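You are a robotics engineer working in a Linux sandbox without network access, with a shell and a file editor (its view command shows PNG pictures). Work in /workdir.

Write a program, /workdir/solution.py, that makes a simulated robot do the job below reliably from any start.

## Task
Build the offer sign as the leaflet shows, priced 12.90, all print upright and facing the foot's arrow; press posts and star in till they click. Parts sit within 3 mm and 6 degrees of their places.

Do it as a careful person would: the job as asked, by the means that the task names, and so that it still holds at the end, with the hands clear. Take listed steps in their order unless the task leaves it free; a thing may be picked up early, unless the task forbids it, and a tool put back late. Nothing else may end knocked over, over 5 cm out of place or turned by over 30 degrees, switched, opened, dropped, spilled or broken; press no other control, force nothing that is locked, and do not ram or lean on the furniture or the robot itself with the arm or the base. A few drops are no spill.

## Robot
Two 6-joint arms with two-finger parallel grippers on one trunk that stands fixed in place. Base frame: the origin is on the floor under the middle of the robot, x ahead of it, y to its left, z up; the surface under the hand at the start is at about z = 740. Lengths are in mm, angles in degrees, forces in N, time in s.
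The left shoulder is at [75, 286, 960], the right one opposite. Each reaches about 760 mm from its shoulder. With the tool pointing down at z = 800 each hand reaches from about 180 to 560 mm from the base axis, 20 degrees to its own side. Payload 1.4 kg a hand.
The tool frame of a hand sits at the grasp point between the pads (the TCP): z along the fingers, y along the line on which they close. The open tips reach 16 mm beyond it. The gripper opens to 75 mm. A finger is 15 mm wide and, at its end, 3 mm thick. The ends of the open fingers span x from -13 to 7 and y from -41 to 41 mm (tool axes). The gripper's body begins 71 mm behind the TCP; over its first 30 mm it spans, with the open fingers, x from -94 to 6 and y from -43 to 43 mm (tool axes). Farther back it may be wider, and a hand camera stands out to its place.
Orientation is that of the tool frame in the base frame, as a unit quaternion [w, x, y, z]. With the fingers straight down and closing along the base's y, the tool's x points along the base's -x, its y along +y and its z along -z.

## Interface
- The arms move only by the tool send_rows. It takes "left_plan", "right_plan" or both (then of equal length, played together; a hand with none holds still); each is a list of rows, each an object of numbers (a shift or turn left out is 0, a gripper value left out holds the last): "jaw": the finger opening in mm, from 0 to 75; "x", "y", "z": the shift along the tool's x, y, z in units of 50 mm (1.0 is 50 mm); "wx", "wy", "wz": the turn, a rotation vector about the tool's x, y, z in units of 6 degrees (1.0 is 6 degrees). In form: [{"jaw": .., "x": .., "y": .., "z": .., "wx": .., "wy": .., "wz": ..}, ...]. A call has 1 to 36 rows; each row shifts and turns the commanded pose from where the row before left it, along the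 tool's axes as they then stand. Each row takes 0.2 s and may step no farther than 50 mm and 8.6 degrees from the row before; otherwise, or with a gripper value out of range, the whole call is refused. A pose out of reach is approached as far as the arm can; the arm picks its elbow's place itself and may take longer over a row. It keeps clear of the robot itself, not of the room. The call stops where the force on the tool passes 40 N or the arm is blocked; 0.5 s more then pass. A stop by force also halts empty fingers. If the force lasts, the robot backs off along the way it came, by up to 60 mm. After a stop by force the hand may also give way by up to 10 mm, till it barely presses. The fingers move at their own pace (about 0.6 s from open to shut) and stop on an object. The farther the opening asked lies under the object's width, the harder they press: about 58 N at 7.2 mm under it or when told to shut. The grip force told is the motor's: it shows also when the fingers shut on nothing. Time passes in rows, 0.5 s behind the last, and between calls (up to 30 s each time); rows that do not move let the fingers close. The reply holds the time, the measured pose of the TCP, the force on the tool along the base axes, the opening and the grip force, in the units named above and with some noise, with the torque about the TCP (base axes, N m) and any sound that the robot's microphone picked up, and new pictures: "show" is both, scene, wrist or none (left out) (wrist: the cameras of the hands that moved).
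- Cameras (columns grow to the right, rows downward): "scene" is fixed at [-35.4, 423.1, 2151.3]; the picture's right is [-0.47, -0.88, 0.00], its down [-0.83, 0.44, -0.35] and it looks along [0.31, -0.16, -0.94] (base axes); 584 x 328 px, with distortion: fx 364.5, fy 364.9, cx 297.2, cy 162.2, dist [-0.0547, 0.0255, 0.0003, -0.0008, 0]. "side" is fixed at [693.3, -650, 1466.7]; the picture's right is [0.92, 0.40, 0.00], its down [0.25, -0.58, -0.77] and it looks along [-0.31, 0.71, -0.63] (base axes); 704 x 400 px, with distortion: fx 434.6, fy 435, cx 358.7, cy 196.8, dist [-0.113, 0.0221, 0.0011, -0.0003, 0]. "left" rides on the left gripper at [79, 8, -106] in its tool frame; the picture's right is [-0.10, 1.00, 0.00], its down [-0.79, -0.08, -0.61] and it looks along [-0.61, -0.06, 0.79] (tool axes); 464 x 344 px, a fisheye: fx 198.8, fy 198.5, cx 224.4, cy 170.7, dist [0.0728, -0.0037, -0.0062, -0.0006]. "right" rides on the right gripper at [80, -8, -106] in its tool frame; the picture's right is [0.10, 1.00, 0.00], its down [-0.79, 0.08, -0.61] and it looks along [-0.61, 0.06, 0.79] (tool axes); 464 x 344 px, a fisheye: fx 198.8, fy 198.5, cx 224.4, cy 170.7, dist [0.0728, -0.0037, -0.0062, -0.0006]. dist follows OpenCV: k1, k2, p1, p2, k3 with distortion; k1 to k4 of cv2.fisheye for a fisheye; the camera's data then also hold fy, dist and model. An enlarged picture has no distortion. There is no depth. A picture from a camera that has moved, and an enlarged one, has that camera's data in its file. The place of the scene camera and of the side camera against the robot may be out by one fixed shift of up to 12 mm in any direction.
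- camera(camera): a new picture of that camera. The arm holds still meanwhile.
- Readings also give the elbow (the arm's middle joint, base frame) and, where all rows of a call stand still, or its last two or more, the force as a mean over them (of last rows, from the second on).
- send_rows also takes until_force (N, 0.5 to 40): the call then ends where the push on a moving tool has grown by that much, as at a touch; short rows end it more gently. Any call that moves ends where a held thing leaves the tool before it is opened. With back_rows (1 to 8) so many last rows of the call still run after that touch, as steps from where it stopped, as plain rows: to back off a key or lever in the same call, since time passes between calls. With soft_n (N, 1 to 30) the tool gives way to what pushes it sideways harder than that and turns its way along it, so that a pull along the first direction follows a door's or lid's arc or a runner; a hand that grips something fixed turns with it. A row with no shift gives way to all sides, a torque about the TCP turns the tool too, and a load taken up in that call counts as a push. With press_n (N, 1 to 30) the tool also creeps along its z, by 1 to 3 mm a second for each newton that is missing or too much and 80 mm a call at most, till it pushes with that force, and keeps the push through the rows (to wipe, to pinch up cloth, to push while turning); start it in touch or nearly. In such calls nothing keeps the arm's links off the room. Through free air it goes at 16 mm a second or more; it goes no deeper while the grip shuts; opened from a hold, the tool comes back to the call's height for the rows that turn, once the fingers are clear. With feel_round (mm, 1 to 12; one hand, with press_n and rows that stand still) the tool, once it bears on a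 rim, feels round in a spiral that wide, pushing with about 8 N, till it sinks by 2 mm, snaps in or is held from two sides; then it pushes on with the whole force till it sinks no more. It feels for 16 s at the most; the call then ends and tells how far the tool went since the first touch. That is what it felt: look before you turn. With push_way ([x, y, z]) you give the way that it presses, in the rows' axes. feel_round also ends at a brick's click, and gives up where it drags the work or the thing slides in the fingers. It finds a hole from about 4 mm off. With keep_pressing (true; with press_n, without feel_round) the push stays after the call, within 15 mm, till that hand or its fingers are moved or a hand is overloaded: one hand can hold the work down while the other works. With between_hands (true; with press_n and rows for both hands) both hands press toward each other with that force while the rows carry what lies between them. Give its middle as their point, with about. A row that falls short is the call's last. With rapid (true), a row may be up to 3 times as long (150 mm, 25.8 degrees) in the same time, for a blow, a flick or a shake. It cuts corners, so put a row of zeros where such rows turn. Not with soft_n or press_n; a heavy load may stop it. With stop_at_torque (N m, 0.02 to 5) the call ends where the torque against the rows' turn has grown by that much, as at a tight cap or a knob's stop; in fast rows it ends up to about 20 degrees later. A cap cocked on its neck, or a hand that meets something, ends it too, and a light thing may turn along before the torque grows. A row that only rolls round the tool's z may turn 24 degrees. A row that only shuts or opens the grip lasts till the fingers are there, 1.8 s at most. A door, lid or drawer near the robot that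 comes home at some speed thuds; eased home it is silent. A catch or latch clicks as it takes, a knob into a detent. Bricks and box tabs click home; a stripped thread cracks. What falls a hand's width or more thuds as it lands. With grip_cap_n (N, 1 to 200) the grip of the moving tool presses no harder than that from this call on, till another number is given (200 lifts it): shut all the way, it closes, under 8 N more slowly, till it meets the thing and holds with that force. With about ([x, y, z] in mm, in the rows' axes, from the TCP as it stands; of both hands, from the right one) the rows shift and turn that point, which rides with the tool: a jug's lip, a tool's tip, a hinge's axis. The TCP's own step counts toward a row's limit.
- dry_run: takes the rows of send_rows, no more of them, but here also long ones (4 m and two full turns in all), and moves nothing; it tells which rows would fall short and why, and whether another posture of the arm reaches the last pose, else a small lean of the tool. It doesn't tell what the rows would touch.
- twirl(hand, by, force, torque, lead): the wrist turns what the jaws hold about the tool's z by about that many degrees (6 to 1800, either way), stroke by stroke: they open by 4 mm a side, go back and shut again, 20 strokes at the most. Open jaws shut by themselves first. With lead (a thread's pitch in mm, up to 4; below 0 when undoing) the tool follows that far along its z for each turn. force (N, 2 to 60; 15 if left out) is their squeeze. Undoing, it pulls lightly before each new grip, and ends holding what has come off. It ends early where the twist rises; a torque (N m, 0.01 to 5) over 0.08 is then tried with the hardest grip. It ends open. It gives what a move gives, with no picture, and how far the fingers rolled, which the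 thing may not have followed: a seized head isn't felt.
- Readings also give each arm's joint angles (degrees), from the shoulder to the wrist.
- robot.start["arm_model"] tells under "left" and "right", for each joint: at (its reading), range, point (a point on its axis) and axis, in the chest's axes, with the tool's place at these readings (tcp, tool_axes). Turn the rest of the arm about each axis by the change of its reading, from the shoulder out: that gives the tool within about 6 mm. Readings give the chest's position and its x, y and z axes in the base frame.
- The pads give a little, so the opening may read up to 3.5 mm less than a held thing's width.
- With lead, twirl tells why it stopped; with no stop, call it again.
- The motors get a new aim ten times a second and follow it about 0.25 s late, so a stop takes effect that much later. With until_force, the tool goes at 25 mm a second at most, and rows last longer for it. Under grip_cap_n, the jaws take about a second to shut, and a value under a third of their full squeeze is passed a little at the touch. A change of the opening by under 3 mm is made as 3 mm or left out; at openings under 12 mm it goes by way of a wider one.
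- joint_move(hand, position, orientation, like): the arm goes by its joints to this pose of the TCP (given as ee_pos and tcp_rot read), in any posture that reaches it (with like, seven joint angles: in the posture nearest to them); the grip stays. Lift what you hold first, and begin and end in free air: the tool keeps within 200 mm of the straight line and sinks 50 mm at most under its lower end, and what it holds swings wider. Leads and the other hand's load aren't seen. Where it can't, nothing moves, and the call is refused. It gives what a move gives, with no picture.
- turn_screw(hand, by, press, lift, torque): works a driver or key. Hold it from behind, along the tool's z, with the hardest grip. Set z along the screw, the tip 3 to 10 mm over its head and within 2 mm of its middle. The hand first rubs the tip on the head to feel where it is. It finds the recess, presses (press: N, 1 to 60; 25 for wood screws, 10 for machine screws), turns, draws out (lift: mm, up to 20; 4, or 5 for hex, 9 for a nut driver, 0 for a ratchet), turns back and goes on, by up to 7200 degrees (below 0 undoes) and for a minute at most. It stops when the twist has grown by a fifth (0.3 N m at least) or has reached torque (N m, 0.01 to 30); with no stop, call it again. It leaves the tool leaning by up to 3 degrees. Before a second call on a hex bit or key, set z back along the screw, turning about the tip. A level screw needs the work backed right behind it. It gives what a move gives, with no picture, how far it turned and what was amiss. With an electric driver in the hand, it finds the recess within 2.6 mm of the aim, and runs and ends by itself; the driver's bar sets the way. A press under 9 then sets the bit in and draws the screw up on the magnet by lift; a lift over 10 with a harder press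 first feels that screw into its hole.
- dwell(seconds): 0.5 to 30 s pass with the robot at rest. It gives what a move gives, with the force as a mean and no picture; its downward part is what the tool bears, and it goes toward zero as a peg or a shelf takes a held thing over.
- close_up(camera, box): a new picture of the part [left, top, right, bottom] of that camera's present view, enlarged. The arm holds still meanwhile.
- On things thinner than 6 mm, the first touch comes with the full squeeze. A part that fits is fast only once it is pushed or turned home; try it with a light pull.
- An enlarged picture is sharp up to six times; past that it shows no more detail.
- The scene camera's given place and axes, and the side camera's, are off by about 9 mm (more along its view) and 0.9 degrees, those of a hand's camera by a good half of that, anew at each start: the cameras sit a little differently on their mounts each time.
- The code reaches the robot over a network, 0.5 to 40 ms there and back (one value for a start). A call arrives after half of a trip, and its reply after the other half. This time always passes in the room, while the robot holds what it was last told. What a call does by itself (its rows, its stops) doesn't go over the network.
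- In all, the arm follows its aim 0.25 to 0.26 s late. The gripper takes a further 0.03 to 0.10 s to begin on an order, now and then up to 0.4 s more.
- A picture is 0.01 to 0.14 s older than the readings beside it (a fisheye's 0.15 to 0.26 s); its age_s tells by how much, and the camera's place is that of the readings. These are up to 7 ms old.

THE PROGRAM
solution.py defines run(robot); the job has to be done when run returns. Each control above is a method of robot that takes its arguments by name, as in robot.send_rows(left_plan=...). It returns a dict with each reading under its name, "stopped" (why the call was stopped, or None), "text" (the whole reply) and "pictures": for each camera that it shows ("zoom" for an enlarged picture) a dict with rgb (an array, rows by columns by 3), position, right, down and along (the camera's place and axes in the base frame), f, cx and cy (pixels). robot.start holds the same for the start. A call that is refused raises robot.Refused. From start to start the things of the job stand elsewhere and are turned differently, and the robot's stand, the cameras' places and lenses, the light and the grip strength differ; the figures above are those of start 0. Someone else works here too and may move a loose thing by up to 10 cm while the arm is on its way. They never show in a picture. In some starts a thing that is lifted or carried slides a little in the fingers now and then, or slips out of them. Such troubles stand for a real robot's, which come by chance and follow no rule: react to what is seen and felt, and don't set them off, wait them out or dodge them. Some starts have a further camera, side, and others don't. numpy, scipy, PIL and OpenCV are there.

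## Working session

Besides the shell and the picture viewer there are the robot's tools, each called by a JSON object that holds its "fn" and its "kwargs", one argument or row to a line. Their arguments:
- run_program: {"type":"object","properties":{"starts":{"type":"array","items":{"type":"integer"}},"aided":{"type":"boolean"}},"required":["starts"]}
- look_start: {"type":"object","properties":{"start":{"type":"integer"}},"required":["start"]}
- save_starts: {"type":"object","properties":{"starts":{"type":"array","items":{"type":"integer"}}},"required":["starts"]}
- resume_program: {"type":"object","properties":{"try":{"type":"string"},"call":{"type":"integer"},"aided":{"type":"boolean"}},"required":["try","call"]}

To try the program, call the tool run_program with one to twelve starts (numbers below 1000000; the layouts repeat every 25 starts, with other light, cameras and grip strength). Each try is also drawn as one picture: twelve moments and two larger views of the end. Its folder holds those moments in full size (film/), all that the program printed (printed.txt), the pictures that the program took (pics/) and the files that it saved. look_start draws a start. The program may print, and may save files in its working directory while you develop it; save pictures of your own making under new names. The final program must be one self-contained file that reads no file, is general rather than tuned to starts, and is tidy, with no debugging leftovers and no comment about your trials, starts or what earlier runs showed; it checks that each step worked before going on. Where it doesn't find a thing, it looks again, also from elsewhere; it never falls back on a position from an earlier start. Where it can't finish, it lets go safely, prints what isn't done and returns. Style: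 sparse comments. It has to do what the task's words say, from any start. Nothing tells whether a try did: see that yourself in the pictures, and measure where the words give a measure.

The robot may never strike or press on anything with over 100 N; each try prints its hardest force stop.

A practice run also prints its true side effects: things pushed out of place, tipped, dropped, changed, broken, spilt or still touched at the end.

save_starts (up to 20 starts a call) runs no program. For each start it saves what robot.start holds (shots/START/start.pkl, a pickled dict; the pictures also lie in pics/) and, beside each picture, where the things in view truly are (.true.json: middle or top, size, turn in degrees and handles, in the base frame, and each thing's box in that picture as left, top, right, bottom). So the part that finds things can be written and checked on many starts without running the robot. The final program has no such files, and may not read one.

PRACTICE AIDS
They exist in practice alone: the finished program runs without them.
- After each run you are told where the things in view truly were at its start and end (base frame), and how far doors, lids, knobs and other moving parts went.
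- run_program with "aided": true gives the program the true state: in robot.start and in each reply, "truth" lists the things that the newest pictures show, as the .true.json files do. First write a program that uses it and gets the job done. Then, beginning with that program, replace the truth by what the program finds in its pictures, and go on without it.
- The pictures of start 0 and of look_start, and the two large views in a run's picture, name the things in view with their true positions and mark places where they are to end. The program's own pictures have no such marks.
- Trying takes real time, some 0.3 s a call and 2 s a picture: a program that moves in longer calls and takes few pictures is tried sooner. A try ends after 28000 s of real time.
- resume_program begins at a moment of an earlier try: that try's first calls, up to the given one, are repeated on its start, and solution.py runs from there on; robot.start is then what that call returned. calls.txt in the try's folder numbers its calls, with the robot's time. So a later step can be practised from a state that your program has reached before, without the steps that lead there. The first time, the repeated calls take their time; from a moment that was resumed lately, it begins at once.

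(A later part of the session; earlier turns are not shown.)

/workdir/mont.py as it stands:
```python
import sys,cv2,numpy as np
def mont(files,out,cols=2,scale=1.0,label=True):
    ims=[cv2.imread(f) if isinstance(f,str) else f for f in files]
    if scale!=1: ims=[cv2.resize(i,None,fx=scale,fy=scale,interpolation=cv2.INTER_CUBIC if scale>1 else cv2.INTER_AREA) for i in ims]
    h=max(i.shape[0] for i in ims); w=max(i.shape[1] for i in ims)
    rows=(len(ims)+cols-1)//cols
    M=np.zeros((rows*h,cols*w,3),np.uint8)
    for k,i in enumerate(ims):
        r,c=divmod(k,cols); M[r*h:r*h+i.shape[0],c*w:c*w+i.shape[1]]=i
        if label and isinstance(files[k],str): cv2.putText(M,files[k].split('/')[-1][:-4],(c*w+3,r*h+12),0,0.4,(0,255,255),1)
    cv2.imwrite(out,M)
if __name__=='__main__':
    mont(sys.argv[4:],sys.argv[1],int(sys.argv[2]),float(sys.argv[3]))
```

View /workdir/v/a.png

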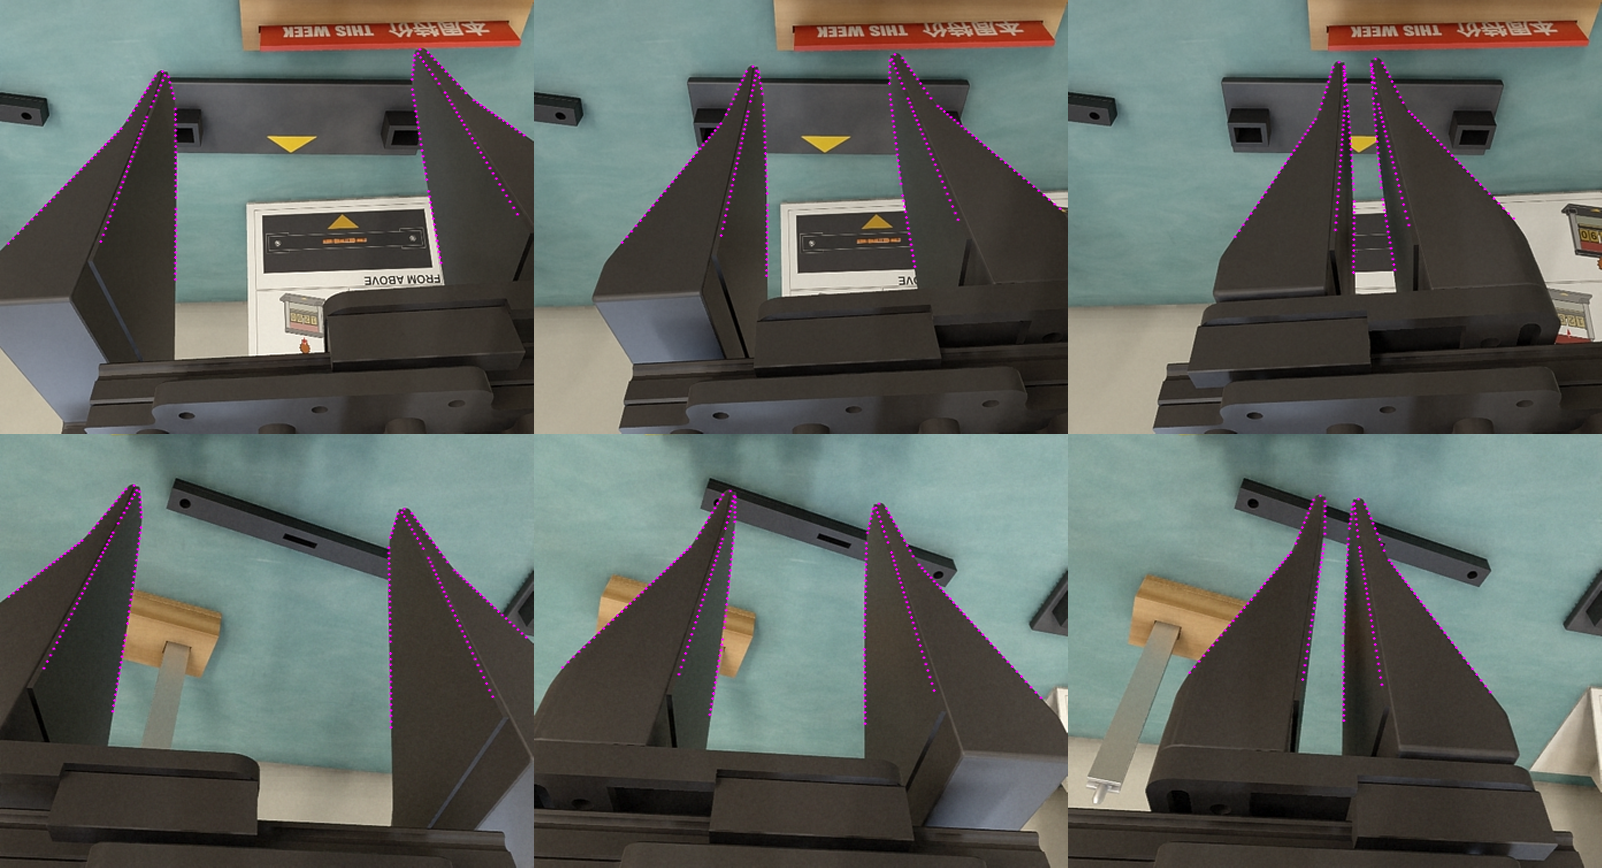

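```bash
cd /workdir; ls; wc -l src/*; cat src/a_geom.py src/b_shapes.py
```

```text
an1.py
dev.py
meas.py
meas2.py
meas3.py
mont.py
pics
runs
shots
solution.py
src
start0
v
   99 src/a_geom.py
   57 src/b_shapes.py
  226 src/c_fit.py
   38 src/exp0.py
   42 src/kin0.py
  462 total
"""Builds the offer sign with two soft arms, guided by edge models fitted to the hand cameras' pictures."""
import itertools

import cv2
import numpy as np
from scipy.ndimage import maximum_filter1d
from scipy.spatial import ConvexHull

# ---------------------------------------------------------------- poses (mm, degrees)

DEG = np.pi / 180
EX, EY, EZ = np.eye(3)
TABLE = 740.0


def rot(v):
    return cv2.Rodrigues(np.asarray(v, float) * DEG)[0]


def rotvec(R):
    v = np.array([R[2, 1] - R[1, 2], R[0, 2] - R[2, 0], R[1, 0] - R[0, 1]]) / 2
    s, c = np.linalg.norm(v), (np.trace(R) - 1) / 2
    if s < 1e-6 and c < 0:
        return cv2.Rodrigues(np.ascontiguousarray(R))[0].ravel() / DEG
    return v * np.arctan2(s, c) / max(s, 1e-12) / DEG


def pose(p=(0, 0, 0), R=None):
    M = np.eye(4)
    M[:3, 3] = p
    if R is not None:
        M[:3, :3] = R
    return M


def shift(x=0.0, y=0.0, z=0.0):
    return pose((x, y, z))


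def turn(x=0.0, y=0.0, z=0.0, about=(0, 0, 0)):
    R = rot((x, y, z))
    return pose(about - R @ np.asarray(about, float), R)


def inv(M):
    return pose(-M[:3, :3].T @ M[:3, 3], M[:3, :3].T)


def apply(M, P):
    return np.asarray(P, float) @ M[:3, :3].T + M[:3, 3]


def step(d):
    return pose(d[:3], rot(d[3:]))


def delta(A, B):
    """B as seen from A: shift and rotation vector."""
    D = inv(A) @ B
    return np.r_[D[:3, 3], rotvec(D[:3, :3])]


def blend(A, B, t):
    return A @ step(delta(A, B) * t)


def flat(x, y, yaw, z=TABLE):
    return pose((x, y, z), rot((0, 0, yaw)))


def yaw_of(M):
    return np.arctan2(M[1, 0], M[0, 0]) / DEG


def tilt_of(M):
    return np.arccos(np.clip(M[2, 2], -1, 1)) / DEG


def wrap(a):
    return (a + 180) % 360 - 180


def norm(v):
    return float(np.linalg.norm(v))


def cross(a, b):
    return a[..., [1, 2, 0]] * b[..., [2, 0, 1]] - a[..., [2, 0, 1]] * b[..., [1, 2, 0]]


def spread(*sigmas):
    return np.diag(np.square(np.array(sigmas, float)))


def tool(p, yaw=0.0, pitch=0.0, roll=0.0):
    """Fingers down, the camera toward -x turned by yaw; pitch leans them away from the camera's side."""
    return pose(p, rot((0, 0, yaw)) @ rot((0, -pitch, 0)) @ rot((roll, 0, 0)) @ np.diag([-1.0, 1, -1]))


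# ---------------------------------------------------------------- shapes: origin under the middle, print toward -y

class Shape:
    """Convex solids, each with a colour, and the edges that show in a picture."""

    def __init__(self):
        self.planes, self.corners, self.colours, self.edges = [], [], [], []

    def solid(self, points, colour=None):
        points = np.array(points, float)
        planes = np.unique(ConvexHull(points).equations.round(5), axis=0)
        self.planes.append(planes)
        self.corners.append(points)
        self.colours.append(colour)
        return self

    def line(self, *points, closed=False):
        points = list(points) + list(points[:1]) * closed
        self.edges += [np.array(pair, float) for pair in zip(points, points[1:])]
        return self

    def rect(self, x0, x1, y0, y1, z):
        return self.line((x0, y0, z), (x1, y0, z), (x1, y1, z), (x0, y1, z), closed=True)

    def ring(self, x, y, z, r):
        return self.line(*[(x + r * np.cos(a), y + r * np.sin(a), z) for a in np.arange(16) * np.pi / 8], closed=True)

    def block(self, x0, x1, y0, y1, z0, z1, colour=None):
        return self.solid(list(itertools.product((x0, x1), (y0, y1), (z0, z1))), colour)

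    def box(self, x0, x1, y0, y1, z0, z1, colour=None, bottom=True):
        self.block(x0, x1, y0, y1, z0, z1, colour).rect(x0, x1, y0, y1, z1)
        if bottom:
            self.rect(x0, x1, y0, y1, z0)
        for x, y in itertools.product((x0, x1), (y0, y1)):
            self.line((x, y, z0), (x, y, z1))
        return self


class Frame:
    """A pose relative to a parent, with its uncertainty in its own axes."""

    def __init__(self, name, local, shape=None, parent=None, cov=None):
        self.name, self.local, self.shape, self.parent, self.cov = name, local, shape, parent, cov

    @property
    def pose(self):
        return self.local if self.parent is None else self.parent.pose @ self.local

    def chain(self):
        return [self] + (self.parent.chain() if self.parent else [])

    def attach(self, parent):
        self.local = self.pose if parent is None else inv(parent.pose) @ self.pose
        self.parent = parent
```

```bash
cd /workdir; cat src/c_fit.py; cat dev.py; cat src/kin0.py src/exp0.py
```

```text
# ---------------------------------------------------------------- fitting shapes to pictures

def ramp(v, lo, hi):
    return np.clip((v - lo) / (hi - lo), 0, 1)


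class View:
    """An enlarged (pinhole) picture and the frame of the camera that took it."""

    def __init__(self, picture, camera):
        self.rgb, self.camera = np.ascontiguousarray(picture['rgb']), camera
        self.f, self.centre = picture['f'], np.array([picture['cx'], picture['cy']]) - 0.5
        self.size = np.array(self.rgb.shape[1::-1])
        smooth = cv2.GaussianBlur(self.rgb.astype(np.float32), (0, 0), 0.8)
        self.tone = 60 * np.log(smooth + 25)
        self.masks = {}

    def project(self, P):
        d = apply(inv(self.camera.pose), P)
        return d[..., :2] / np.maximum(d[..., 2:], 1e-3) * self.f + self.centre, d[..., 2]

    def rays(self, uv):
        d = np.c_[(uv - self.centre) / self.f, np.ones(len(uv))] @ self.camera.pose[:3, :3].T
        return d / np.linalg.norm(d, axis=1)[:, None]

    def inside(self, uv, margin=2):
        return np.all((uv > margin) & (uv < self.size - 1 - margin), axis=-1)

    def mask(self, colour):
        if not self.masks:
            self.masks = colour_masks(self.rgb)
        return self.masks[colour]


def sample(image, uv):
    uv = uv.astype(np.float32)
    return cv2.remap(image, uv[..., 0], uv[..., 1], cv2.INTER_LINEAR, borderMode=cv2.BORDER_REPLICATE)


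def cast(origin, rays, frames):
    """For each ray: how far it goes, and the frame's number and the colour of the solid that it meets."""
    depth, owner, colour = np.full(len(rays), np.inf), np.full(len(rays), -1), np.zeros(len(rays), int)
    for i, frame in enumerate(frames):
        M = inv(frame.pose)
        o, d = apply(M, origin), rays @ M[:3, :3].T
        for planes, corners, name in zip(frame.shape.planes, frame.shape.corners, frame.shape.colours):
            middle = corners.mean(0)
            off = middle - o
            radius2 = ((corners - middle) ** 2).sum(1).max()
            near = np.flatnonzero(off @ off - np.maximum(d @ off, 0) ** 2 < radius2)
            if not len(near):
                continue
            slope = planes[:, :3] @ d[near].T
            t = -(planes[:, :3] @ o + planes[:, 3])[:, None] / np.where(np.abs(slope) < 1e-9, 1e-9, slope)
            enter, leave = np.where(slope < 0, t, -np.inf).max(0), np.where(slope >= 0, t, np.inf).min(0)
            hit = (enter < leave - 0.05) & (enter > 0) & (enter < depth[near])
            depth[near[hit]], owner[near[hit]], colour[near[hit]] = enter[hit], i, COLOURS.index(name)
    return depth, owner, colour


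class Edges:
    """Points on the visible edges of some frames in one view, with the picture's profile across each."""

    def __init__(self, view, targets, scene, free, gap):
        self.view = view
        eye = view.camera.pose[:3, 3]
        P, D, who = [], [], []
        for i, frame in enumerate(targets):
            ends = apply(frame.pose, frame.shape.edges)
            uv, z = view.project(ends)
            length = np.linalg.norm(ends[:, 1] - ends[:, 0], axis=1)
            pixels = np.where(z.min(1) > 20, np.linalg.norm(uv[:, 1] - uv[:, 0], axis=1), length * view.f / 80)
            count = np.where(pixels > 4, np.clip(np.maximum(pixels / gap, np.minimum(pixels / 5, 4)), 1, 300), 0).astype(int)
            k = np.repeat(np.arange(len(ends)), count)
            t = (np.arange(len(k)) - np.repeat(np.cumsum(count) - count, count) + 0.5) / count[k]
            margin = np.minimum(0.3, 2.5 / np.maximum(pixels[k], 1))
            along = ends[k, 1] - ends[k, 0]
            P.append(ends[k, 0] + (margin + t * (1 - 2 * margin))[:, None] * along)
            D.append(along / length[k, None])
            who.append(np.full(len(k), i))
        P, D, who = np.concatenate(P), np.concatenate(D), np.concatenate(who)
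        uv, z = view.project(P)
        keep = (z > 20) & view.inside(uv, 4)
        P, D, who, uv = P[keep], D[keep], who[keep], uv[keep]
        tangent = view.project(P + 0.1 * D)[0] - uv
        tangent /= np.linalg.norm(tangent, axis=1)[:, None] + 1e-12
        normal = tangent[:, ::-1] * [1, -1]
        rays = view.rays(np.r_[uv, uv - 2 * normal, uv + 2 * normal])
        depth, owner, colour = [a.reshape(3, -1) for a in cast(eye, rays, scene)]
        distance = np.linalg.norm(P - eye, axis=1)
        own = owner == np.array([scene.index(f) for f in targets])[who]
        keep = (depth[0] > distance - 0.7) & np.all(own[1:] | (depth[1:] > distance - 6), axis=0)
        self.P, self.who, self.uv, self.normal, self.tangent = P[keep], who[keep], uv[keep], normal[keep], tangent[keep]
        self.sides = np.where(own[1:], colour[1:], 0)[:, keep]
        self.outside = ~own[1:, keep]
        self.J = self.jacobian(targets, free)

    def jacobian(self, targets, free):
        C = self.view.camera.pose
        d = apply(inv(C), self.P)
        g = np.c_[self.normal, -(self.normal * d[:, :2]).sum(1) / d[:, 2]] * self.view.f / d[:, 2:] @ C[:3, :3].T
        J = np.zeros((len(g), 6 * len(free)))
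        for k, frame in enumerate(free):
            sign = np.array([frame in t.chain() for t in targets], float)[self.who] - (frame in self.view.camera.chain())
            M = frame.pose
            J[:, 6 * k:6 * k + 6] = sign[:, None] * np.c_[g @ M[:3, :3], cross(self.P - M[:3, 3], g) @ M[:3, :3] * DEG]
        return J

    def profile(self, reach):
        """How much each pixel across each point looks like that edge (0 to 1), and the raw contrast there."""
        offsets = np.arange(-reach - 3, reach + 4)
        uv = self.uv[:, None] + offsets[None, :, None] * self.normal[:, None]
        rows = [sample(self.view.tone, uv + t * self.tangent[:, None]) for t in (-2.5, 0, 2.5)]
        mean = sum(rows) / 3
        across = np.linalg.norm(mean[:, 4:-2] - mean[:, 2:-4], axis=2) / 2
        askew = np.linalg.norm(rows[2] - rows[0], axis=2)[:, 3:-3] / 5
        peak = (across >= maximum_filter1d(across, 3, axis=1)) & self.view.inside(uv[:, 3:-3], 1)
        contrast = np.maximum(across - 1.5 * askew, 0)
        score = peak * contrast ** 2 / (contrast ** 2 + EDGE_CONTRAST ** 2)
        for index in np.unique(self.sides[self.sides > 0]):
            match = sample(self.view.mask(COLOURS[index]), uv)
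            for side, (here, there) in enumerate([(match[:, 1:-5], match[:, 5:-1]), (match[:, 5:-1], match[:, 1:-5])]):
                rows = self.sides[side] == index
                score[rows] *= 0.25 + 0.75 * here[rows]
                rows &= self.outside[1 - side]
                score[rows] *= 1 - 0.4 * there[rows]
        return score, across


EDGE_CONTRAST = 1.6


class Fit:
    """Moves the free frames, within their uncertainty, until the targets' edges lie on the pictures' edges."""

    def __init__(self, jobs, scene, free, tries=300):
        self.jobs, self.scene, self.free = jobs, scene, free
        self.means = [f.local.copy() for f in free]
        self.prior = np.zeros((6 * len(free),) * 2)
        for k, frame in enumerate(free):
            self.prior[6 * k:6 * k + 6, 6 * k:6 * k + 6] = np.linalg.inv(frame.cov)
        if tries:
            self.search(tries)
        for width in (2.5, 1.5, 1.0):
            self.refine(width)

    def collect(self, gap):
        self.sets = [e for e in (Edges(view, targets, self.scene, self.free, gap) for view, targets in self.jobs)]
        self.targets = [targets[i] for e, (_, targets) in zip(self.sets, self.jobs) for i in e.who]
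        return np.concatenate([e.J for e in self.sets])

    def profiles(self, reach):
        return [np.concatenate(a) for a in zip(*[e.profile(reach) for e in self.sets if len(e.P)])]

    def offset(self):
        return np.concatenate([delta(m, f.local) for m, f in zip(self.means, self.free)])

    def move(self, d):
        for k, frame in enumerate(self.free):
            frame.local = frame.local @ step(d[6 * k:6 * k + 6])

    def undo(self):
        for mean, frame in zip(self.means, self.free):
            frame.local = mean

    def search(self, tries):
        J = self.collect(13)
        if len(J) < 6:
            return
        root = np.linalg.cholesky(np.linalg.inv(self.prior))
        reach = int(np.clip(3 * np.percentile(np.linalg.norm(J @ root, axis=1), 85) + 4, 8, 90))
        score = self.profiles(reach)[0]
        x = np.arange(-reach, reach + 1, dtype=np.float32)
        rng = np.random.default_rng(0)
        H = rng.normal(size=(tries, len(root))) @ root.T * np.linspace(0, 1.3, tries)[:, None] ** 0.5
        base = np.arange(len(J)) * len(x)
        J32 = J.astype(np.float32)
        for width, share in ((reach / 6, 1), (reach / 10, 1), (3, 0.3), (2, 0.3), (1.3, 1)):
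            width = max(width, 1.3)
            kernel = np.exp(-0.5 * ((x[:, None] - x) / width) ** 2)
            mass = (score @ kernel).astype(np.float32)
            pull = ((score * x) @ kernel - mass * x) / (mass + 0.3)
            value, pull = np.minimum(mass, 1).ravel(), pull.astype(np.float32).ravel()
            gain = np.linalg.inv(J.T @ J * (0.5 * WEIGHT / width ** 2) + self.prior)
            for _ in range(5):
                cell = base + np.clip(np.rint(H.astype(np.float32) @ J32.T), -reach, reach).astype(int) + reach
                H = H + (pull[cell] @ J32 * (WEIGHT / width ** 2) - H @ self.prior) @ gain
            cell = base + np.clip(np.rint(H @ J.T), -reach, reach).astype(int) + reach
            merit = value[cell].sum(1) - 0.7 * ((H @ self.prior) * H).sum(1)
            H = H[np.argsort(-merit)[:max(1, int(len(H) * share))]]
        self.move(H[0])

    def refine(self, width):
        J = self.collect(8)
        self.cov, self.weights = np.linalg.inv(self.prior), np.zeros(len(J))
        if not len(J):
            return
        reach = 7
        score, across = self.profiles(reach)
        left, right = np.roll(across, 1, axis=1), np.roll(across, -1, axis=1)
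        x = np.arange(-reach, reach + 1) + np.clip((right - left) / (2 * (2 * across - left - right) + 1e-9), -0.5, 0.5)
        rows, d, start = np.arange(len(J)), np.zeros(J.shape[1]), self.offset()
        for _ in range(6):
            miss = x - (J @ d)[:, None]
            likely = score * np.exp(-0.5 * (miss / width) ** 2)
            best = likely.argmax(1)
            self.weights, self.miss = likely[rows, best], miss[rows, best]
            w = self.weights * WEIGHT * 4
            self.cov = np.linalg.inv((J.T * w) @ J + self.prior)
            d = d + self.cov @ (J.T @ (w * self.miss) - self.prior @ (start + d))
        self.move(d)

    def support(self, frame):
        """How many of a frame's edge points were in view, and the share of them that the pictures bear out."""
        w = self.weights[np.array([t is frame for t in self.targets], bool)]
        return len(w), float(w.mean()) if len(w) else 0.0

    def covariance(self, frame):
        k = 6 * self.free.index(frame)
        return self.cov[k:k + 6, k:k + 6]


WEIGHT = 0.25
COLOURS = [None, 'dark', 'yellow', 'red', 'orange', 'white', 'wood']


import pickle,json,glob,sys,time,os
for f in sorted(glob.glob('/workdir/src/[a-z]_*.py')): exec(compile(open(f).read(),f,'exec'))
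from mont import mont
np.set_printoptions(precision=2,suppress=True,linewidth=170)
def campose(p):
    R=np.array([p['right'],p['down'],p['along']],float).T; u,_,v=np.linalg.svd(R); return pose(p['position'],u@v)
def overlay(view,targets,scene,scale=2,gap=5):
    e=Edges(view,targets,scene,[],gap)
    im=cv2.resize(view.rgb[:,:,::-1],None,fx=scale,fy=scale,interpolation=cv2.INTER_CUBIC)
    for u in e.uv: cv2.circle(im,tuple(np.rint(((u+.5)*scale-.5)*8).astype(int).tolist()),6,(255,0,255),-1,cv2.LINE_AA,3)
    return im
def truth(s):
    th={}
    for f in glob.glob(f'/workdir/shots/{s}/pics/*.true.json'):
        for t in json.load(open(f))['things']: th.setdefault(t['name'],{})[tuple(t['centre'])]=t
    return {k:list(v.values()) for k,v in th.items()}
import numpy as np, pickle
from scipy.spatial.transform import Rotation as Rot
np.set_printoptions(precision=2,suppress=True,linewidth=170)
def rv(v): return Rot.from_rotvec(np.radians(np.asarray(v,float))).as_matrix()
def logr(R): return np.degrees(Rot.from_matrix(R).as_rotvec())
def T(R=np.eye(3),p=(0,0,0)):
    M=np.eye(4); M[:3,:3]=R; M[:3,3]=p; return M
def inv(M): return T(M[:3,:3].T,-M[:3,:3].T@M[:3,3])
def quat(q): return Rot.from_quat([q[1],q[2],q[3],q[0]]).as_matrix()
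IDX=[0,1,3,4,5,6]
class Kin:
    def __init__(s,start,hand):
        m=start['arm_model'][hand]; c=np.array(start['chest position'])
        s.at=np.array(m['at'])[IDX]; s.rng=np.array(m['range'])[IDX]
        s.pt=np.array(m['point'])[IDX]+c; s.ax=np.array(m['axis'])[IDX]; s.ax/=np.linalg.norm(s.ax,axis=1)[:,None]
        s.T0=T(Rot.from_matrix(np.array(m['tool_axes']).T).as_matrix(),np.array(m['tcp'])+c)
    def fk(s,q,full=False):
        M=np.eye(4); P=[];A=[]
        for i in range(6):
            P.append(M[:3,:3]@s.pt[i]+M[:3,3]);A.append(M[:3,:3]@s.ax[i])
            R=rv(s.ax[i]*(q[i]-s.at[i])); M=M@T(R,s.pt[i]-R@s.pt[i])
        M=M@s.T0
        return (M,np.array(P),np.array(A)) if full else M
    def ik(s,G,q0=None,n=60):
        q=np.array(s.at if q0 is None else q0,float)
        for _ in range(n):
            M,P,A=s.fk(q,True)
            e=np.r_[G[:3,3]-M[:3,3],np.radians(logr(G[:3,:3]@M[:3,:3].T))*200]
            if np.linalg.norm(e)<.05: break
            J=np.r_[np.cross(A,M[:3,3]-P).T,A.T*200]
            d=np.degrees(np.linalg.solve(J.T@J+25*np.eye(6),J.T@e)); d*=min(1,20/np.abs(d).max())
            q=np.clip(q+d,s.rng[:,0],s.rng[:,1])
        return q,np.linalg.norm(e)
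def pose(r,h): return T(quat(r[h+'_tcp_rot']),r[h+'_ee_pos'])
DOWN=np.diag([-1.,1,-1])
def rows_between(A,B,mm=40,deg=7):
    D=inv(A)@B; w=logr(D[:3,:3]); n=int(max(1,np.ceil(np.linalg.norm(D[:3,3])/mm),np.ceil(np.linalg.norm(w)/deg)))
    out=[]
    for k in range(n):
        d=rv(w*k/n).T@D[:3,3]/n/50
        out.append(dict(x=d[0],y=d[1],z=d[2],wx=w[0]/n/6,wy=w[1]/n/6,wz=w[2]/n/6))
    return [{k:float(v) for k,v in r.items()} for r in out]
import cv2
def tool(yaw,pitch=0,roll=0):
    # yaw 0: camera on the robot's side; pitch>0: fingers lean away from the camera side
    return rv([0,0,yaw])@rv([0,-pitch,0])@rv([roll,0,0])@DOWN
def px(pic,P):
    d=(np.atleast_2d(P)-pic['position'])@np.array([pic['right'],pic['down'],pic['along']]).T
    x=d[:,:2]/d[:,2:]; r=np.linalg.norm(x,axis=1,keepdims=True)+1e-9
    if pic.get('model')=='fisheye':
        t=np.arctan(r); k=pic['dist']; x=x/r*t*(1+k[0]*t**2+k[1]*t**4+k[2]*t**6+k[3]*t**8)
    elif 'dist' in pic:
        k=pic['dist']; x=x*(1+k[0]*r**2+k[1]*r**4)
    return x*pic['f']+[pic['cx'],pic['cy']]
class X:
    def __init__(s,robot):
        s.robot=robot; s.r=robot.start; s.C={h:pose(s.r,h) for h in('left','right')}; s.K={h:Kin(s.r,h) for h in s.C}; s.log=[]
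        s.base=dict(robot.start['pictures'])
        s.cam={h:inv(s.C[h])@T(np.array([s.base[h][k] for k in('right','down','along')]).T,s.base[h]['position']) for h in s.C}
    def go(s,h,G,jaw=None,mm=40,deg=7,**kw):
        q,e=s.K[h].ik(G,np.array(s.r[h+'_joint angles'])[IDX])
        if e>1: print('unreachable',h,G[:3,3],q,e); return
        rows=rows_between(s.C[h],G,mm,deg)
        if jaw is not None: rows[0]['jaw']=jaw
        while rows:
            s.r=s.robot.send_rows(**{h+'_plan':rows[:36]},**kw); rows=rows[36:]
            if s.r['stopped']: print('STOP',s.r['stopped']); break
        s.C[h]=G
    def zoom(s,cam,P,rad,tag):
        pic=dict(s.base[cam])
        if cam in s.C:
            M=pose(s.r,cam)@s.cam[cam]; pic.update(position=M[:3,3],right=M[:3,0],down=M[:3,1],along=M[:3,2])
        P=np.array(P,float); u=px(pic,P+rad*np.r_[np.eye(3),-np.eye(3)])
        H,W=pic['rgb'].shape[:2]
        b=np.clip(np.r_[u.min(0),u.max(0)],0,[W,H,W,H])
        try: r=s.robot.close_up(camera=cam,box=[int(round(v)) for v in b])
        except s.robot.Refused as e: print('refused',tag,b,e); return
        p=r['pictures']['zoom']; s.log.append((tag,cam,p,{k:v for k,v in s.r.items() if k not in('pictures','text')}))
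        cv2.imwrite(f'z_{len(s.log):02d}_{tag}.png',p['rgb'][:,:,::-1]); return p
    def save(s): pickle.dump(s.log,open('log.pkl','wb'))
```

View /workdir/start0/pics/000_scene.png

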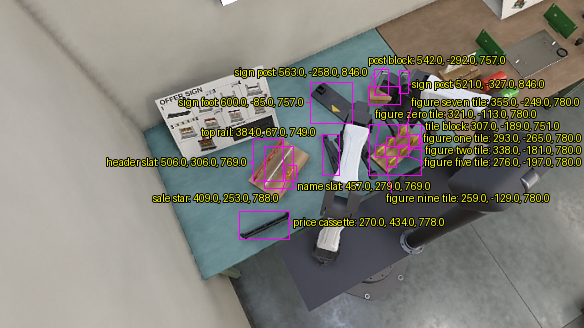

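```bash
cd /workdir; cat meas.py meas3.py; cat solution.py | tail -60; ls v runs; ls runs/006_start0 | head -80
```

```text
from dev import *
import dev
dev.colour_masks=lambda rgb:{c:np.full(rgb.shape[:2],1,np.float32) for c in COLOURS}
L5=pickle.load(open('runs/005_start0/log.pkl','rb')); L6=pickle.load(open('runs/006_start0/log.pkl','rb'))
def z3(n):
    p=json.load(open(f'runs/003_start0/pics/{n:03d}_zoom.json')); p['rgb']=cv2.imread(f'runs/003_start0/pics/{n:03d}_zoom.png')[:,:,::-1]; return ('',"side",p)
def measure(build,par,fixed,items,out,rounds=5,cols=3,scale=1.5):
    # items: (log entry, [object poses]); same-station pictures share a camera
    cams={}; jobs=[]
    for ent,Ms in items:
        key=tuple(np.round(ent[2]['position'],0))+tuple(np.round(Ms[0][:3,3]))
        if key not in cams: cams[key]=(Frame('cam',campose(ent[2]),cov=spread(8,8,8,2,2,2) if ent[1]!='side' else spread(8,8,5,.8,.8,.8)),[Frame('o',M,cov=spread(1,1,.3,.5,.5,1)) for M in Ms],[])
        cams[key][2].append(View(ent[2],cams[key][0]))
    names=[k for k in par if k not in fixed]
    for it in range(rounds):
        S=build(**par); A=np.zeros((len(names),)*2); b=np.zeros(len(names))
        for cam,objs,views in cams.values():
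            for o in objs: o.shape=S
            free=[cam]+objs[1:]
            F=Fit([(v,objs) for v in views],objs,free,tries=1500 if it<2 else 0)
            J=F.collect(8); F.refine(2.0 if it<3 else 1.2)
            J=np.concatenate([e.J for e in F.sets]); Jp=[]
            E0=np.array(S.edges); dE=[(np.array(build(**{**par,k:par[k]+.01}).edges)-E0)/.01 for k in names]
            for e in F.sets:
                rows=np.zeros((len(e.P),len(names)))
                for i,(P,w) in enumerate(zip(e.P,e.who)):
                    M=objs[w].pose; p=apply(inv(M),P); a=E0[:,0]; d=E0[:,1]-a; t=np.clip(((p-a)*d).sum(1)/(d*d).sum(1),0,1)
                    k=np.linalg.norm(a+t[:,None]*d-p,axis=1).argmin()
                    mv=np.array([x[k,0]*(1-t[k])+x[k,1]*t[k] for x in dE])@M[:3,:3].T
                    rows[i]=(e.view.project(P+.01*mv)[0]-e.view.project(P)[0])@e.normal[i]/.01
                Jp.append(rows)
            Jp=np.concatenate(Jp); w=F.weights
            C=np.linalg.inv((J.T*w)@J+F.prior); B=(Jp.T*w)@J
            A+=(Jp.T*w)@Jp-B@C@B.T; b+=Jp.T@(w*F.miss)
            if it==rounds-1: print('  support',F.support(objs[0]),'rms',np.sqrt((w*F.miss**2).sum()/w.sum()).round(2))
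        C=np.linalg.inv(A+np.eye(len(names))*1); d=C@b
        for k,v in zip(names,d): par[k]+=v*1.2
    print({k:(round(float(par[k]),2),round(float(np.sqrt(C[i,i])),2)) for i,k in enumerate(names)})
    mont([overlay(v,objs,objs,scale) for cam,objs,views in cams.values() for v in views],out,cols)
def foot(L,W,h,sx,a,b,c,d,top,ax,ay0,ay1):
    s=Shape().box(-L,L,-W,W,0,h)
    for x in(-sx,sx):
        s.box(x-a,x+a,-b,b,h,top).rect(x-c,x+c,-d,d,top)
    return s.line((0,ay0,h),(ax,ay1,h),(-ax,ay1,h),closed=True)
def post(a,b,h,g,fl,w,base):
    s=Shape()
    for y in(-1,1):
        s.block(-a,a,y*g,y*b,0,h).rect(-a,a,y*fl,y*b,h)
        for x in(-a,a): s.line((x,y*b,0),(x,y*b,h)).line((x,y*g,base),(x,y*g,h-10))
    s.block(-w,w,-g,g,0,h).block(-a,a,-b,b,0,base).rect(-w,w,-g,g,h).rect(-a,a,-b,b,0).rect(-a,a,-b,b,base)
    return s.ring(0,0,197,2)
def cas(L,b,h,t0,t1,tb,H,p1,p2,p3,p4,pb):
    s=Shape().box(-L,L,-b,b,0,h)
    for x in(-1,1):
        s.box(x*t0,x*t1,-tb,tb,0,H).rect(x*p1,x*p2,-pb,pb,h).rect(x*p3,x*p4,-pb,pb,h)
    return s
def rail(L,b,h,x,r,sa,sb):
    return Shape().box(-L,L,-b,b,0,h).rect(-sa,sa,-sb,sb,h).ring(x,0,h,r).ring(-x,0,h,r)
def star(zc,R,r,ta,tz):
    s=Shape(); pts=[((R if k%2==0 else r)*np.sin(k*np.pi/12),zc+(R if k%2==0 else r)*np.cos(k*np.pi/12)) for k in range(-10,11)]
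    pts+=[(ta,tz),(ta,0),(-ta,0),(-ta,tz)]
    s.solid([(r*np.sin(k*np.pi/12),y,zc+r*np.cos(k*np.pi/12)) for k in range(1,24,2) for y in(-2.5,2.5)]).block(-ta,ta,-2.5,2.5,0,zc)
    for k in range(0,24,2): s.solid([(q*np.sin((k+j)*np.pi/12),y,zc+q*np.cos((k+j)*np.pi/12)) for j,q in((-1,r),(0,R),(1,r)) for y in(-2.5,2.5)])
    for y in(-2.5,2.5): s.line(*[(x,y,z) for x,z in pts],closed=True)
    return s
if __name__=='__main__':
  w=sys.argv[1:]
  if 'foot' in w:
    M=[flat(600,-85,-161)]
    measure(foot,dict(L=129.6,W=44.6,h=10,sx=105,a=18.3,b=15.3,c=12.6,d=9.6,top=34,ax=24,ay0=-44,ay1=-20),['L','top'],[(z3(7),M),(L5[7],M),(L5[9],M),(L5[23],M),(L5[24],M),(L6[28],M)],'v/a.png')
  if 'rail' in w:
    M=[flat(384,67,-12)]
    measure(rail,dict(L=120,b=11,h=18,x=105,r=4.7,sa=15.7,sb=3.1),['L'],[(z3(11),M),(L5[20],M),(L5[21],M),(L5[22],M)],'v/b.png')
  if 'cas' in w:
    M=[flat(270,434,-92)]
    measure(cas,dict(L=91,b=9,h=24,t0=88,t1=99.5,tb=2.5,H=76,p1=4,p2=43.5,p3=46,p4=85.5,pb=3.2),['t1'],[(L5[k],M) for k in (12,13,14,15,16,17)],'v/c.png')
from meas import *
from scipy.spatial.transform import Rotation as Rot
def rpose(r,h):
    q=r[h+'_tcp_rot']; return pose(r[h+'_ee_pos'],Rot.from_quat([q[1],q[2],q[3],q[0]]).as_matrix())
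def finger(side,xa,xc,zt,yt,xk,yk,zk,xo,yo,xi,yi,xm,ym,xj,xn):
    s=Shape(); f=lambda *P:[(x,y*side,z) for x,y,z in P]
    A,B,C,D=(xa,0,zt),(xa,yt,zt),(xc,0,zt),(xc,yt,zt); K=(xk,yk,zk); O=(xo,yo,-50); J=(xj,0,zk); I=(xi,yi,-50); M=(xm,0,zk); N=(xn,ym,-25)
    s.solid(f(A,B,C,D,K,J,M,(xm,yk-1,zk))); s.solid(f(K,J,M,(xm,yk-1,zk),N,O,I,(xn,yi+1,-50),(xn,yo-2,-50)))
    s.line(*f(O,K,B,A,J,I)).line(*f(A,C,M,N)).line(*f(B,D,C))
    return s
par=dict(xa=5,xc=-4,zt=16,yt=2.5,xk=5,yk=7,zk=-4,xo=5,yo=26,xi=5,yi=1,xm=-20,ym=0,xj=5,xn=-38)
fixed=['zt','xa']
items=[]
for d in sorted(glob.glob('runs/008*')):
    L,st=pickle.load(open(d+'/log.pkl','rb'))
    for h in('left','right'):
        E=[e for e in L if e[0]=='finger' and e[1]==h]
        cam=Frame('cam',inv(rpose(E[0][3],h))@campose(E[0][2]),cov=spread(4,4,4,.5,.5,.5)); jobs=[]
        for e,w in zip(E,(75,40,8)):
            w=e[3][h+'_gripper_width']
            jobs.append((View(e[2],cam),[Frame('f',shift(y=s*w/2)) for s in(1,-1)]))
        items.append((cam,cam.local.copy(),jobs))
names=[k for k in par if k not in fixed]
for it in range(14):
    S=[finger(s,**par) for s in(1,-1)]; A=np.zeros((len(names),)*2); b=np.zeros(len(names))
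    E0=[np.array(x.edges) for x in S]; dE=[[(np.array(finger(s,**{**par,k:par[k]+.01}).edges)-E0[i])/.01 for k in names] for i,s in enumerate((1,-1))]
    for cam,nom,jobs in items:
        Js=[];Jp=[];W=[];Ms=[]
        for v,fr in jobs:
            for f,x in zip(fr,S): f.shape=x
        if it in(0,2,5): cam.local=nom; Fit(jobs[:1],jobs[0][1],[cam],1000)
        for v,fr in jobs:
            keep=cam.local; cov=cam.cov; cam.cov=spread(*[1e-3]*6)
            F=Fit([(v,fr)],fr,[cam],0); F.refine(4 if it<7 else 1.5); cam.cov=cov; cam.local=keep; e=F.sets[0]
            rows=np.zeros((len(e.P),len(names)))
            for i,(P,w) in enumerate(zip(e.P,e.who)):
                p=apply(inv(fr[w].pose),P); a=E0[w][:,0]; d=E0[w][:,1]-a; t=np.clip(((p-a)*d).sum(1)/(d*d).sum(1),0,1)
                k=np.linalg.norm(a+t[:,None]*d-p,axis=1).argmin()
                mv=np.array([x[k,0]*(1-t[k])+x[k,1]*t[k] for x in dE[w]])
                rows[i]=(v.project(P+.01*mv)[0]-v.project(P)[0])@e.normal[i]/.01
            Js.append(e.J);Jp.append(rows);W.append(F.weights);Ms.append(F.miss)
        J,Jp,w,m=map(np.concatenate,(Js,Jp,W,Ms)); P=np.linalg.inv(cam.cov)
        C=np.linalg.inv((J.T*w)@J+P); B=(Jp.T*w)@J; g=J.T@(w*m)-P@delta(nom,cam.local)
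        A+=(Jp.T*w)@Jp-B@C@B.T; b+=Jp.T@(w*m)-B@C@g
        cam.tmp=(C,B,g)
        if it==13: print(w.mean().round(2),np.sqrt((w*m*m).sum()/w.sum()).round(2),cam.local[:3,3]-nom[:3,3],delta(nom,cam.local)[3:])
    C=np.linalg.inv(A+np.eye(len(names))*2); d=C@b
    for k,v in zip(names,d): par[k]+=v
    for cam,_,_ in items: Cc,B,g=cam.tmp; cam.local=cam.local@step(Cc@(g-B.T@d))
print({k:round(float(v),2) for k,v in par.items()})
mont([overlay(v,fr,fr,1.15)[100:] for cam,_,jobs in items[2:4] for v,fr in jobs],'v/a.png',3)
        t=np.arctan(r); k=pic['dist']; x=x/r*t*(1+k[0]*t**2+k[1]*t**4+k[2]*t**6+k[3]*t**8)
    elif 'dist' in pic:
        k=pic['dist']; x=x*(1+k[0]*r**2+k[1]*r**4)
    return x*pic['f']+[pic['cx'],pic['cy']]
class X:
    def __init__(s,robot):
        s.robot=robot; s.r=robot.start; s.C={h:pose(s.r,h) for h in('left','right')}; s.K={h:Kin(s.r,h) for h in s.C}; s.log=[]
        s.base=dict(robot.start['pictures'])
        s.cam={h:inv(s.C[h])@T(np.array([s.base[h][k] for k in('right','down','along')]).T,s.base[h]['position']) for h in s.C}
    def go(s,h,G,jaw=None,mm=40,deg=7,**kw):
        q,e=s.K[h].ik(G,np.array(s.r[h+'_joint angles'])[IDX])
        if e>1: print('unreachable',h,G[:3,3],q,e); return
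        rows=rows_between(s.C[h],G,mm,deg)
        if jaw is not None: rows[0]['jaw']=jaw
        while rows:
            s.r=s.robot.send_rows(**{h+'_plan':rows[:36]},**kw); rows=rows[36:]
            if s.r['stopped']: print('STOP',s.r['stopped']); break
        s.C[h]=G
    def zoom(s,cam,P,rad,tag):
        pic=dict(s.base[cam])
        if cam in s.C:
            M=pose(s.r,cam)@s.cam[cam]; pic.update(position=M[:3,3],right=M[:3,0],down=M[:3,1],along=M[:3,2])
        P=np.array(P,float); u=px(pic,P+rad*np.r_[np.eye(3),-np.eye(3)])
        H,W=pic['rgb'].shape[:2]
        b=np.clip(np.r_[u.min(0),u.max(0)],0,[W,H,W,H])
        try: r=s.robot.close_up(camera=cam,box=[int(round(v)) for v in b])
        except s.robot.Refused as e: print('refused',tag,b,e); return
        p=r['pictures']['zoom']; s.log.append((tag,cam,p,{k:v for k,v in s.r.items() if k not in('pictures','text')}))
        cv2.imwrite(f'z_{len(s.log):02d}_{tag}.png',p['rgb'][:,:,::-1]); return p
    def save(s): pickle.dump(s.log,open('log.pkl','wb'))
def run(robot):
    x=X(robot); rng=np.random.default_rng(int(robot.start['left_ee_pos'][0]*10))
    def snap(h,box,tag):
        r=robot.close_up(camera=h,box=box); x.log.append((tag,h,r['pictures']['zoom'],{k:v for k,v in x.r.items() if k not in('pictures','text')}))
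    def qm(h): return np.array(x.r[h+'_joint angles'])[IDX]
    def goq(h,q,**kw):
        K=x.K[h]; q0=K.ik(x.C[h],qm(h))[0]; n=int(np.abs(q-q0).max()/3)+2; rows=[]
        for i in range(1,n+1):
            G=K.fk(q0+(q-q0)*i/n); rows+=rows_between(x.C[h],G,49,8.5); x.C[h]=G
        rows+=[{}]*4; rows[0].update(kw)
        while rows: x.r=robot.send_rows(**{h+'_plan':rows[:36]}); rows=rows[36:]
    park=np.array([-40,5,95,75,90,0.])
    for h in('left','right'): goq(h,park)
    for h,sg in(('left',1),('right',-1)):
        K=x.K[h]; n=0
        goq(h,K.ik(T(tool(0),(330,sg*200,1000)))[0])
        for w in(75,40,8):
            goq(h,qm(h),jaw=w); snap(h,[130,90,320,280],'finger')
        goq(h,qm(h),jaw=75)
        while n<18:
            p=np.array([rng.uniform(280,540),sg*rng.uniform(-20,380),rng.uniform(890,1000)])
            if sg<0 and p[0]>420: p[2]=rng.uniform(1010,1040)
            G=T(tool(rng.uniform(-130,130),rng.uniform(-20,50),rng.uniform(-25,25)),p)
            q,e=K.ik(G,qm(h))
            if e>.2 or q[2]<28 or q[3]>85 or abs(q[5])>112: continue
            q0=qm(h); ps=[K.fk(q0+(q-q0)*t)[:3,3] for t in np.linspace(0,1,10)]
            if any(a[2]<880 or(sg<0 and a[0]>420 and a[2]<1000) for a in ps): continue
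            goq(h,q); snap(h,[40,60,410,200],'cal'); n+=1
        goq(h,K.ik(T(tool(0),(330,sg*200,1020)))[0]); goq(h,park)
    pickle.dump((x.log,{k:v for k,v in robot.start.items() if k!='pictures'}),open('log.pkl','wb'))
runs:
002_start1
003_start0
004_start0
005_start0
006_start0
007_start0
008_start0
008_start10
008_start5

v:
a.png
b.png
c.png
calls.txt
film
film.png
log.pkl
pics
printed.txt
solution.py
z_01_pre.png
z_02_own.png
z_03_post.png
z_04_postend.png
z_05_postend.png
z_06_postend.png
z_07_postend.png
z_08_pre.png
z_09_own.png
z_10_tile.png
z_11_tile.png
z_12_tile.png
z_13_tile.png
z_14_pre.png
z_15_own.png
z_16_star.png
z_17_star.png
z_18_star.png
z_19_star.png
z_20_pre.png
z_21_own.png
z_22_cas.png
z_23_cas.png
z_24_cas.png
z_25_pre.png
z_26_own.png
z_27_rail.png
z_28_rail.png
z_29_pre.png
z_30_own.png
z_31_foot.png
```

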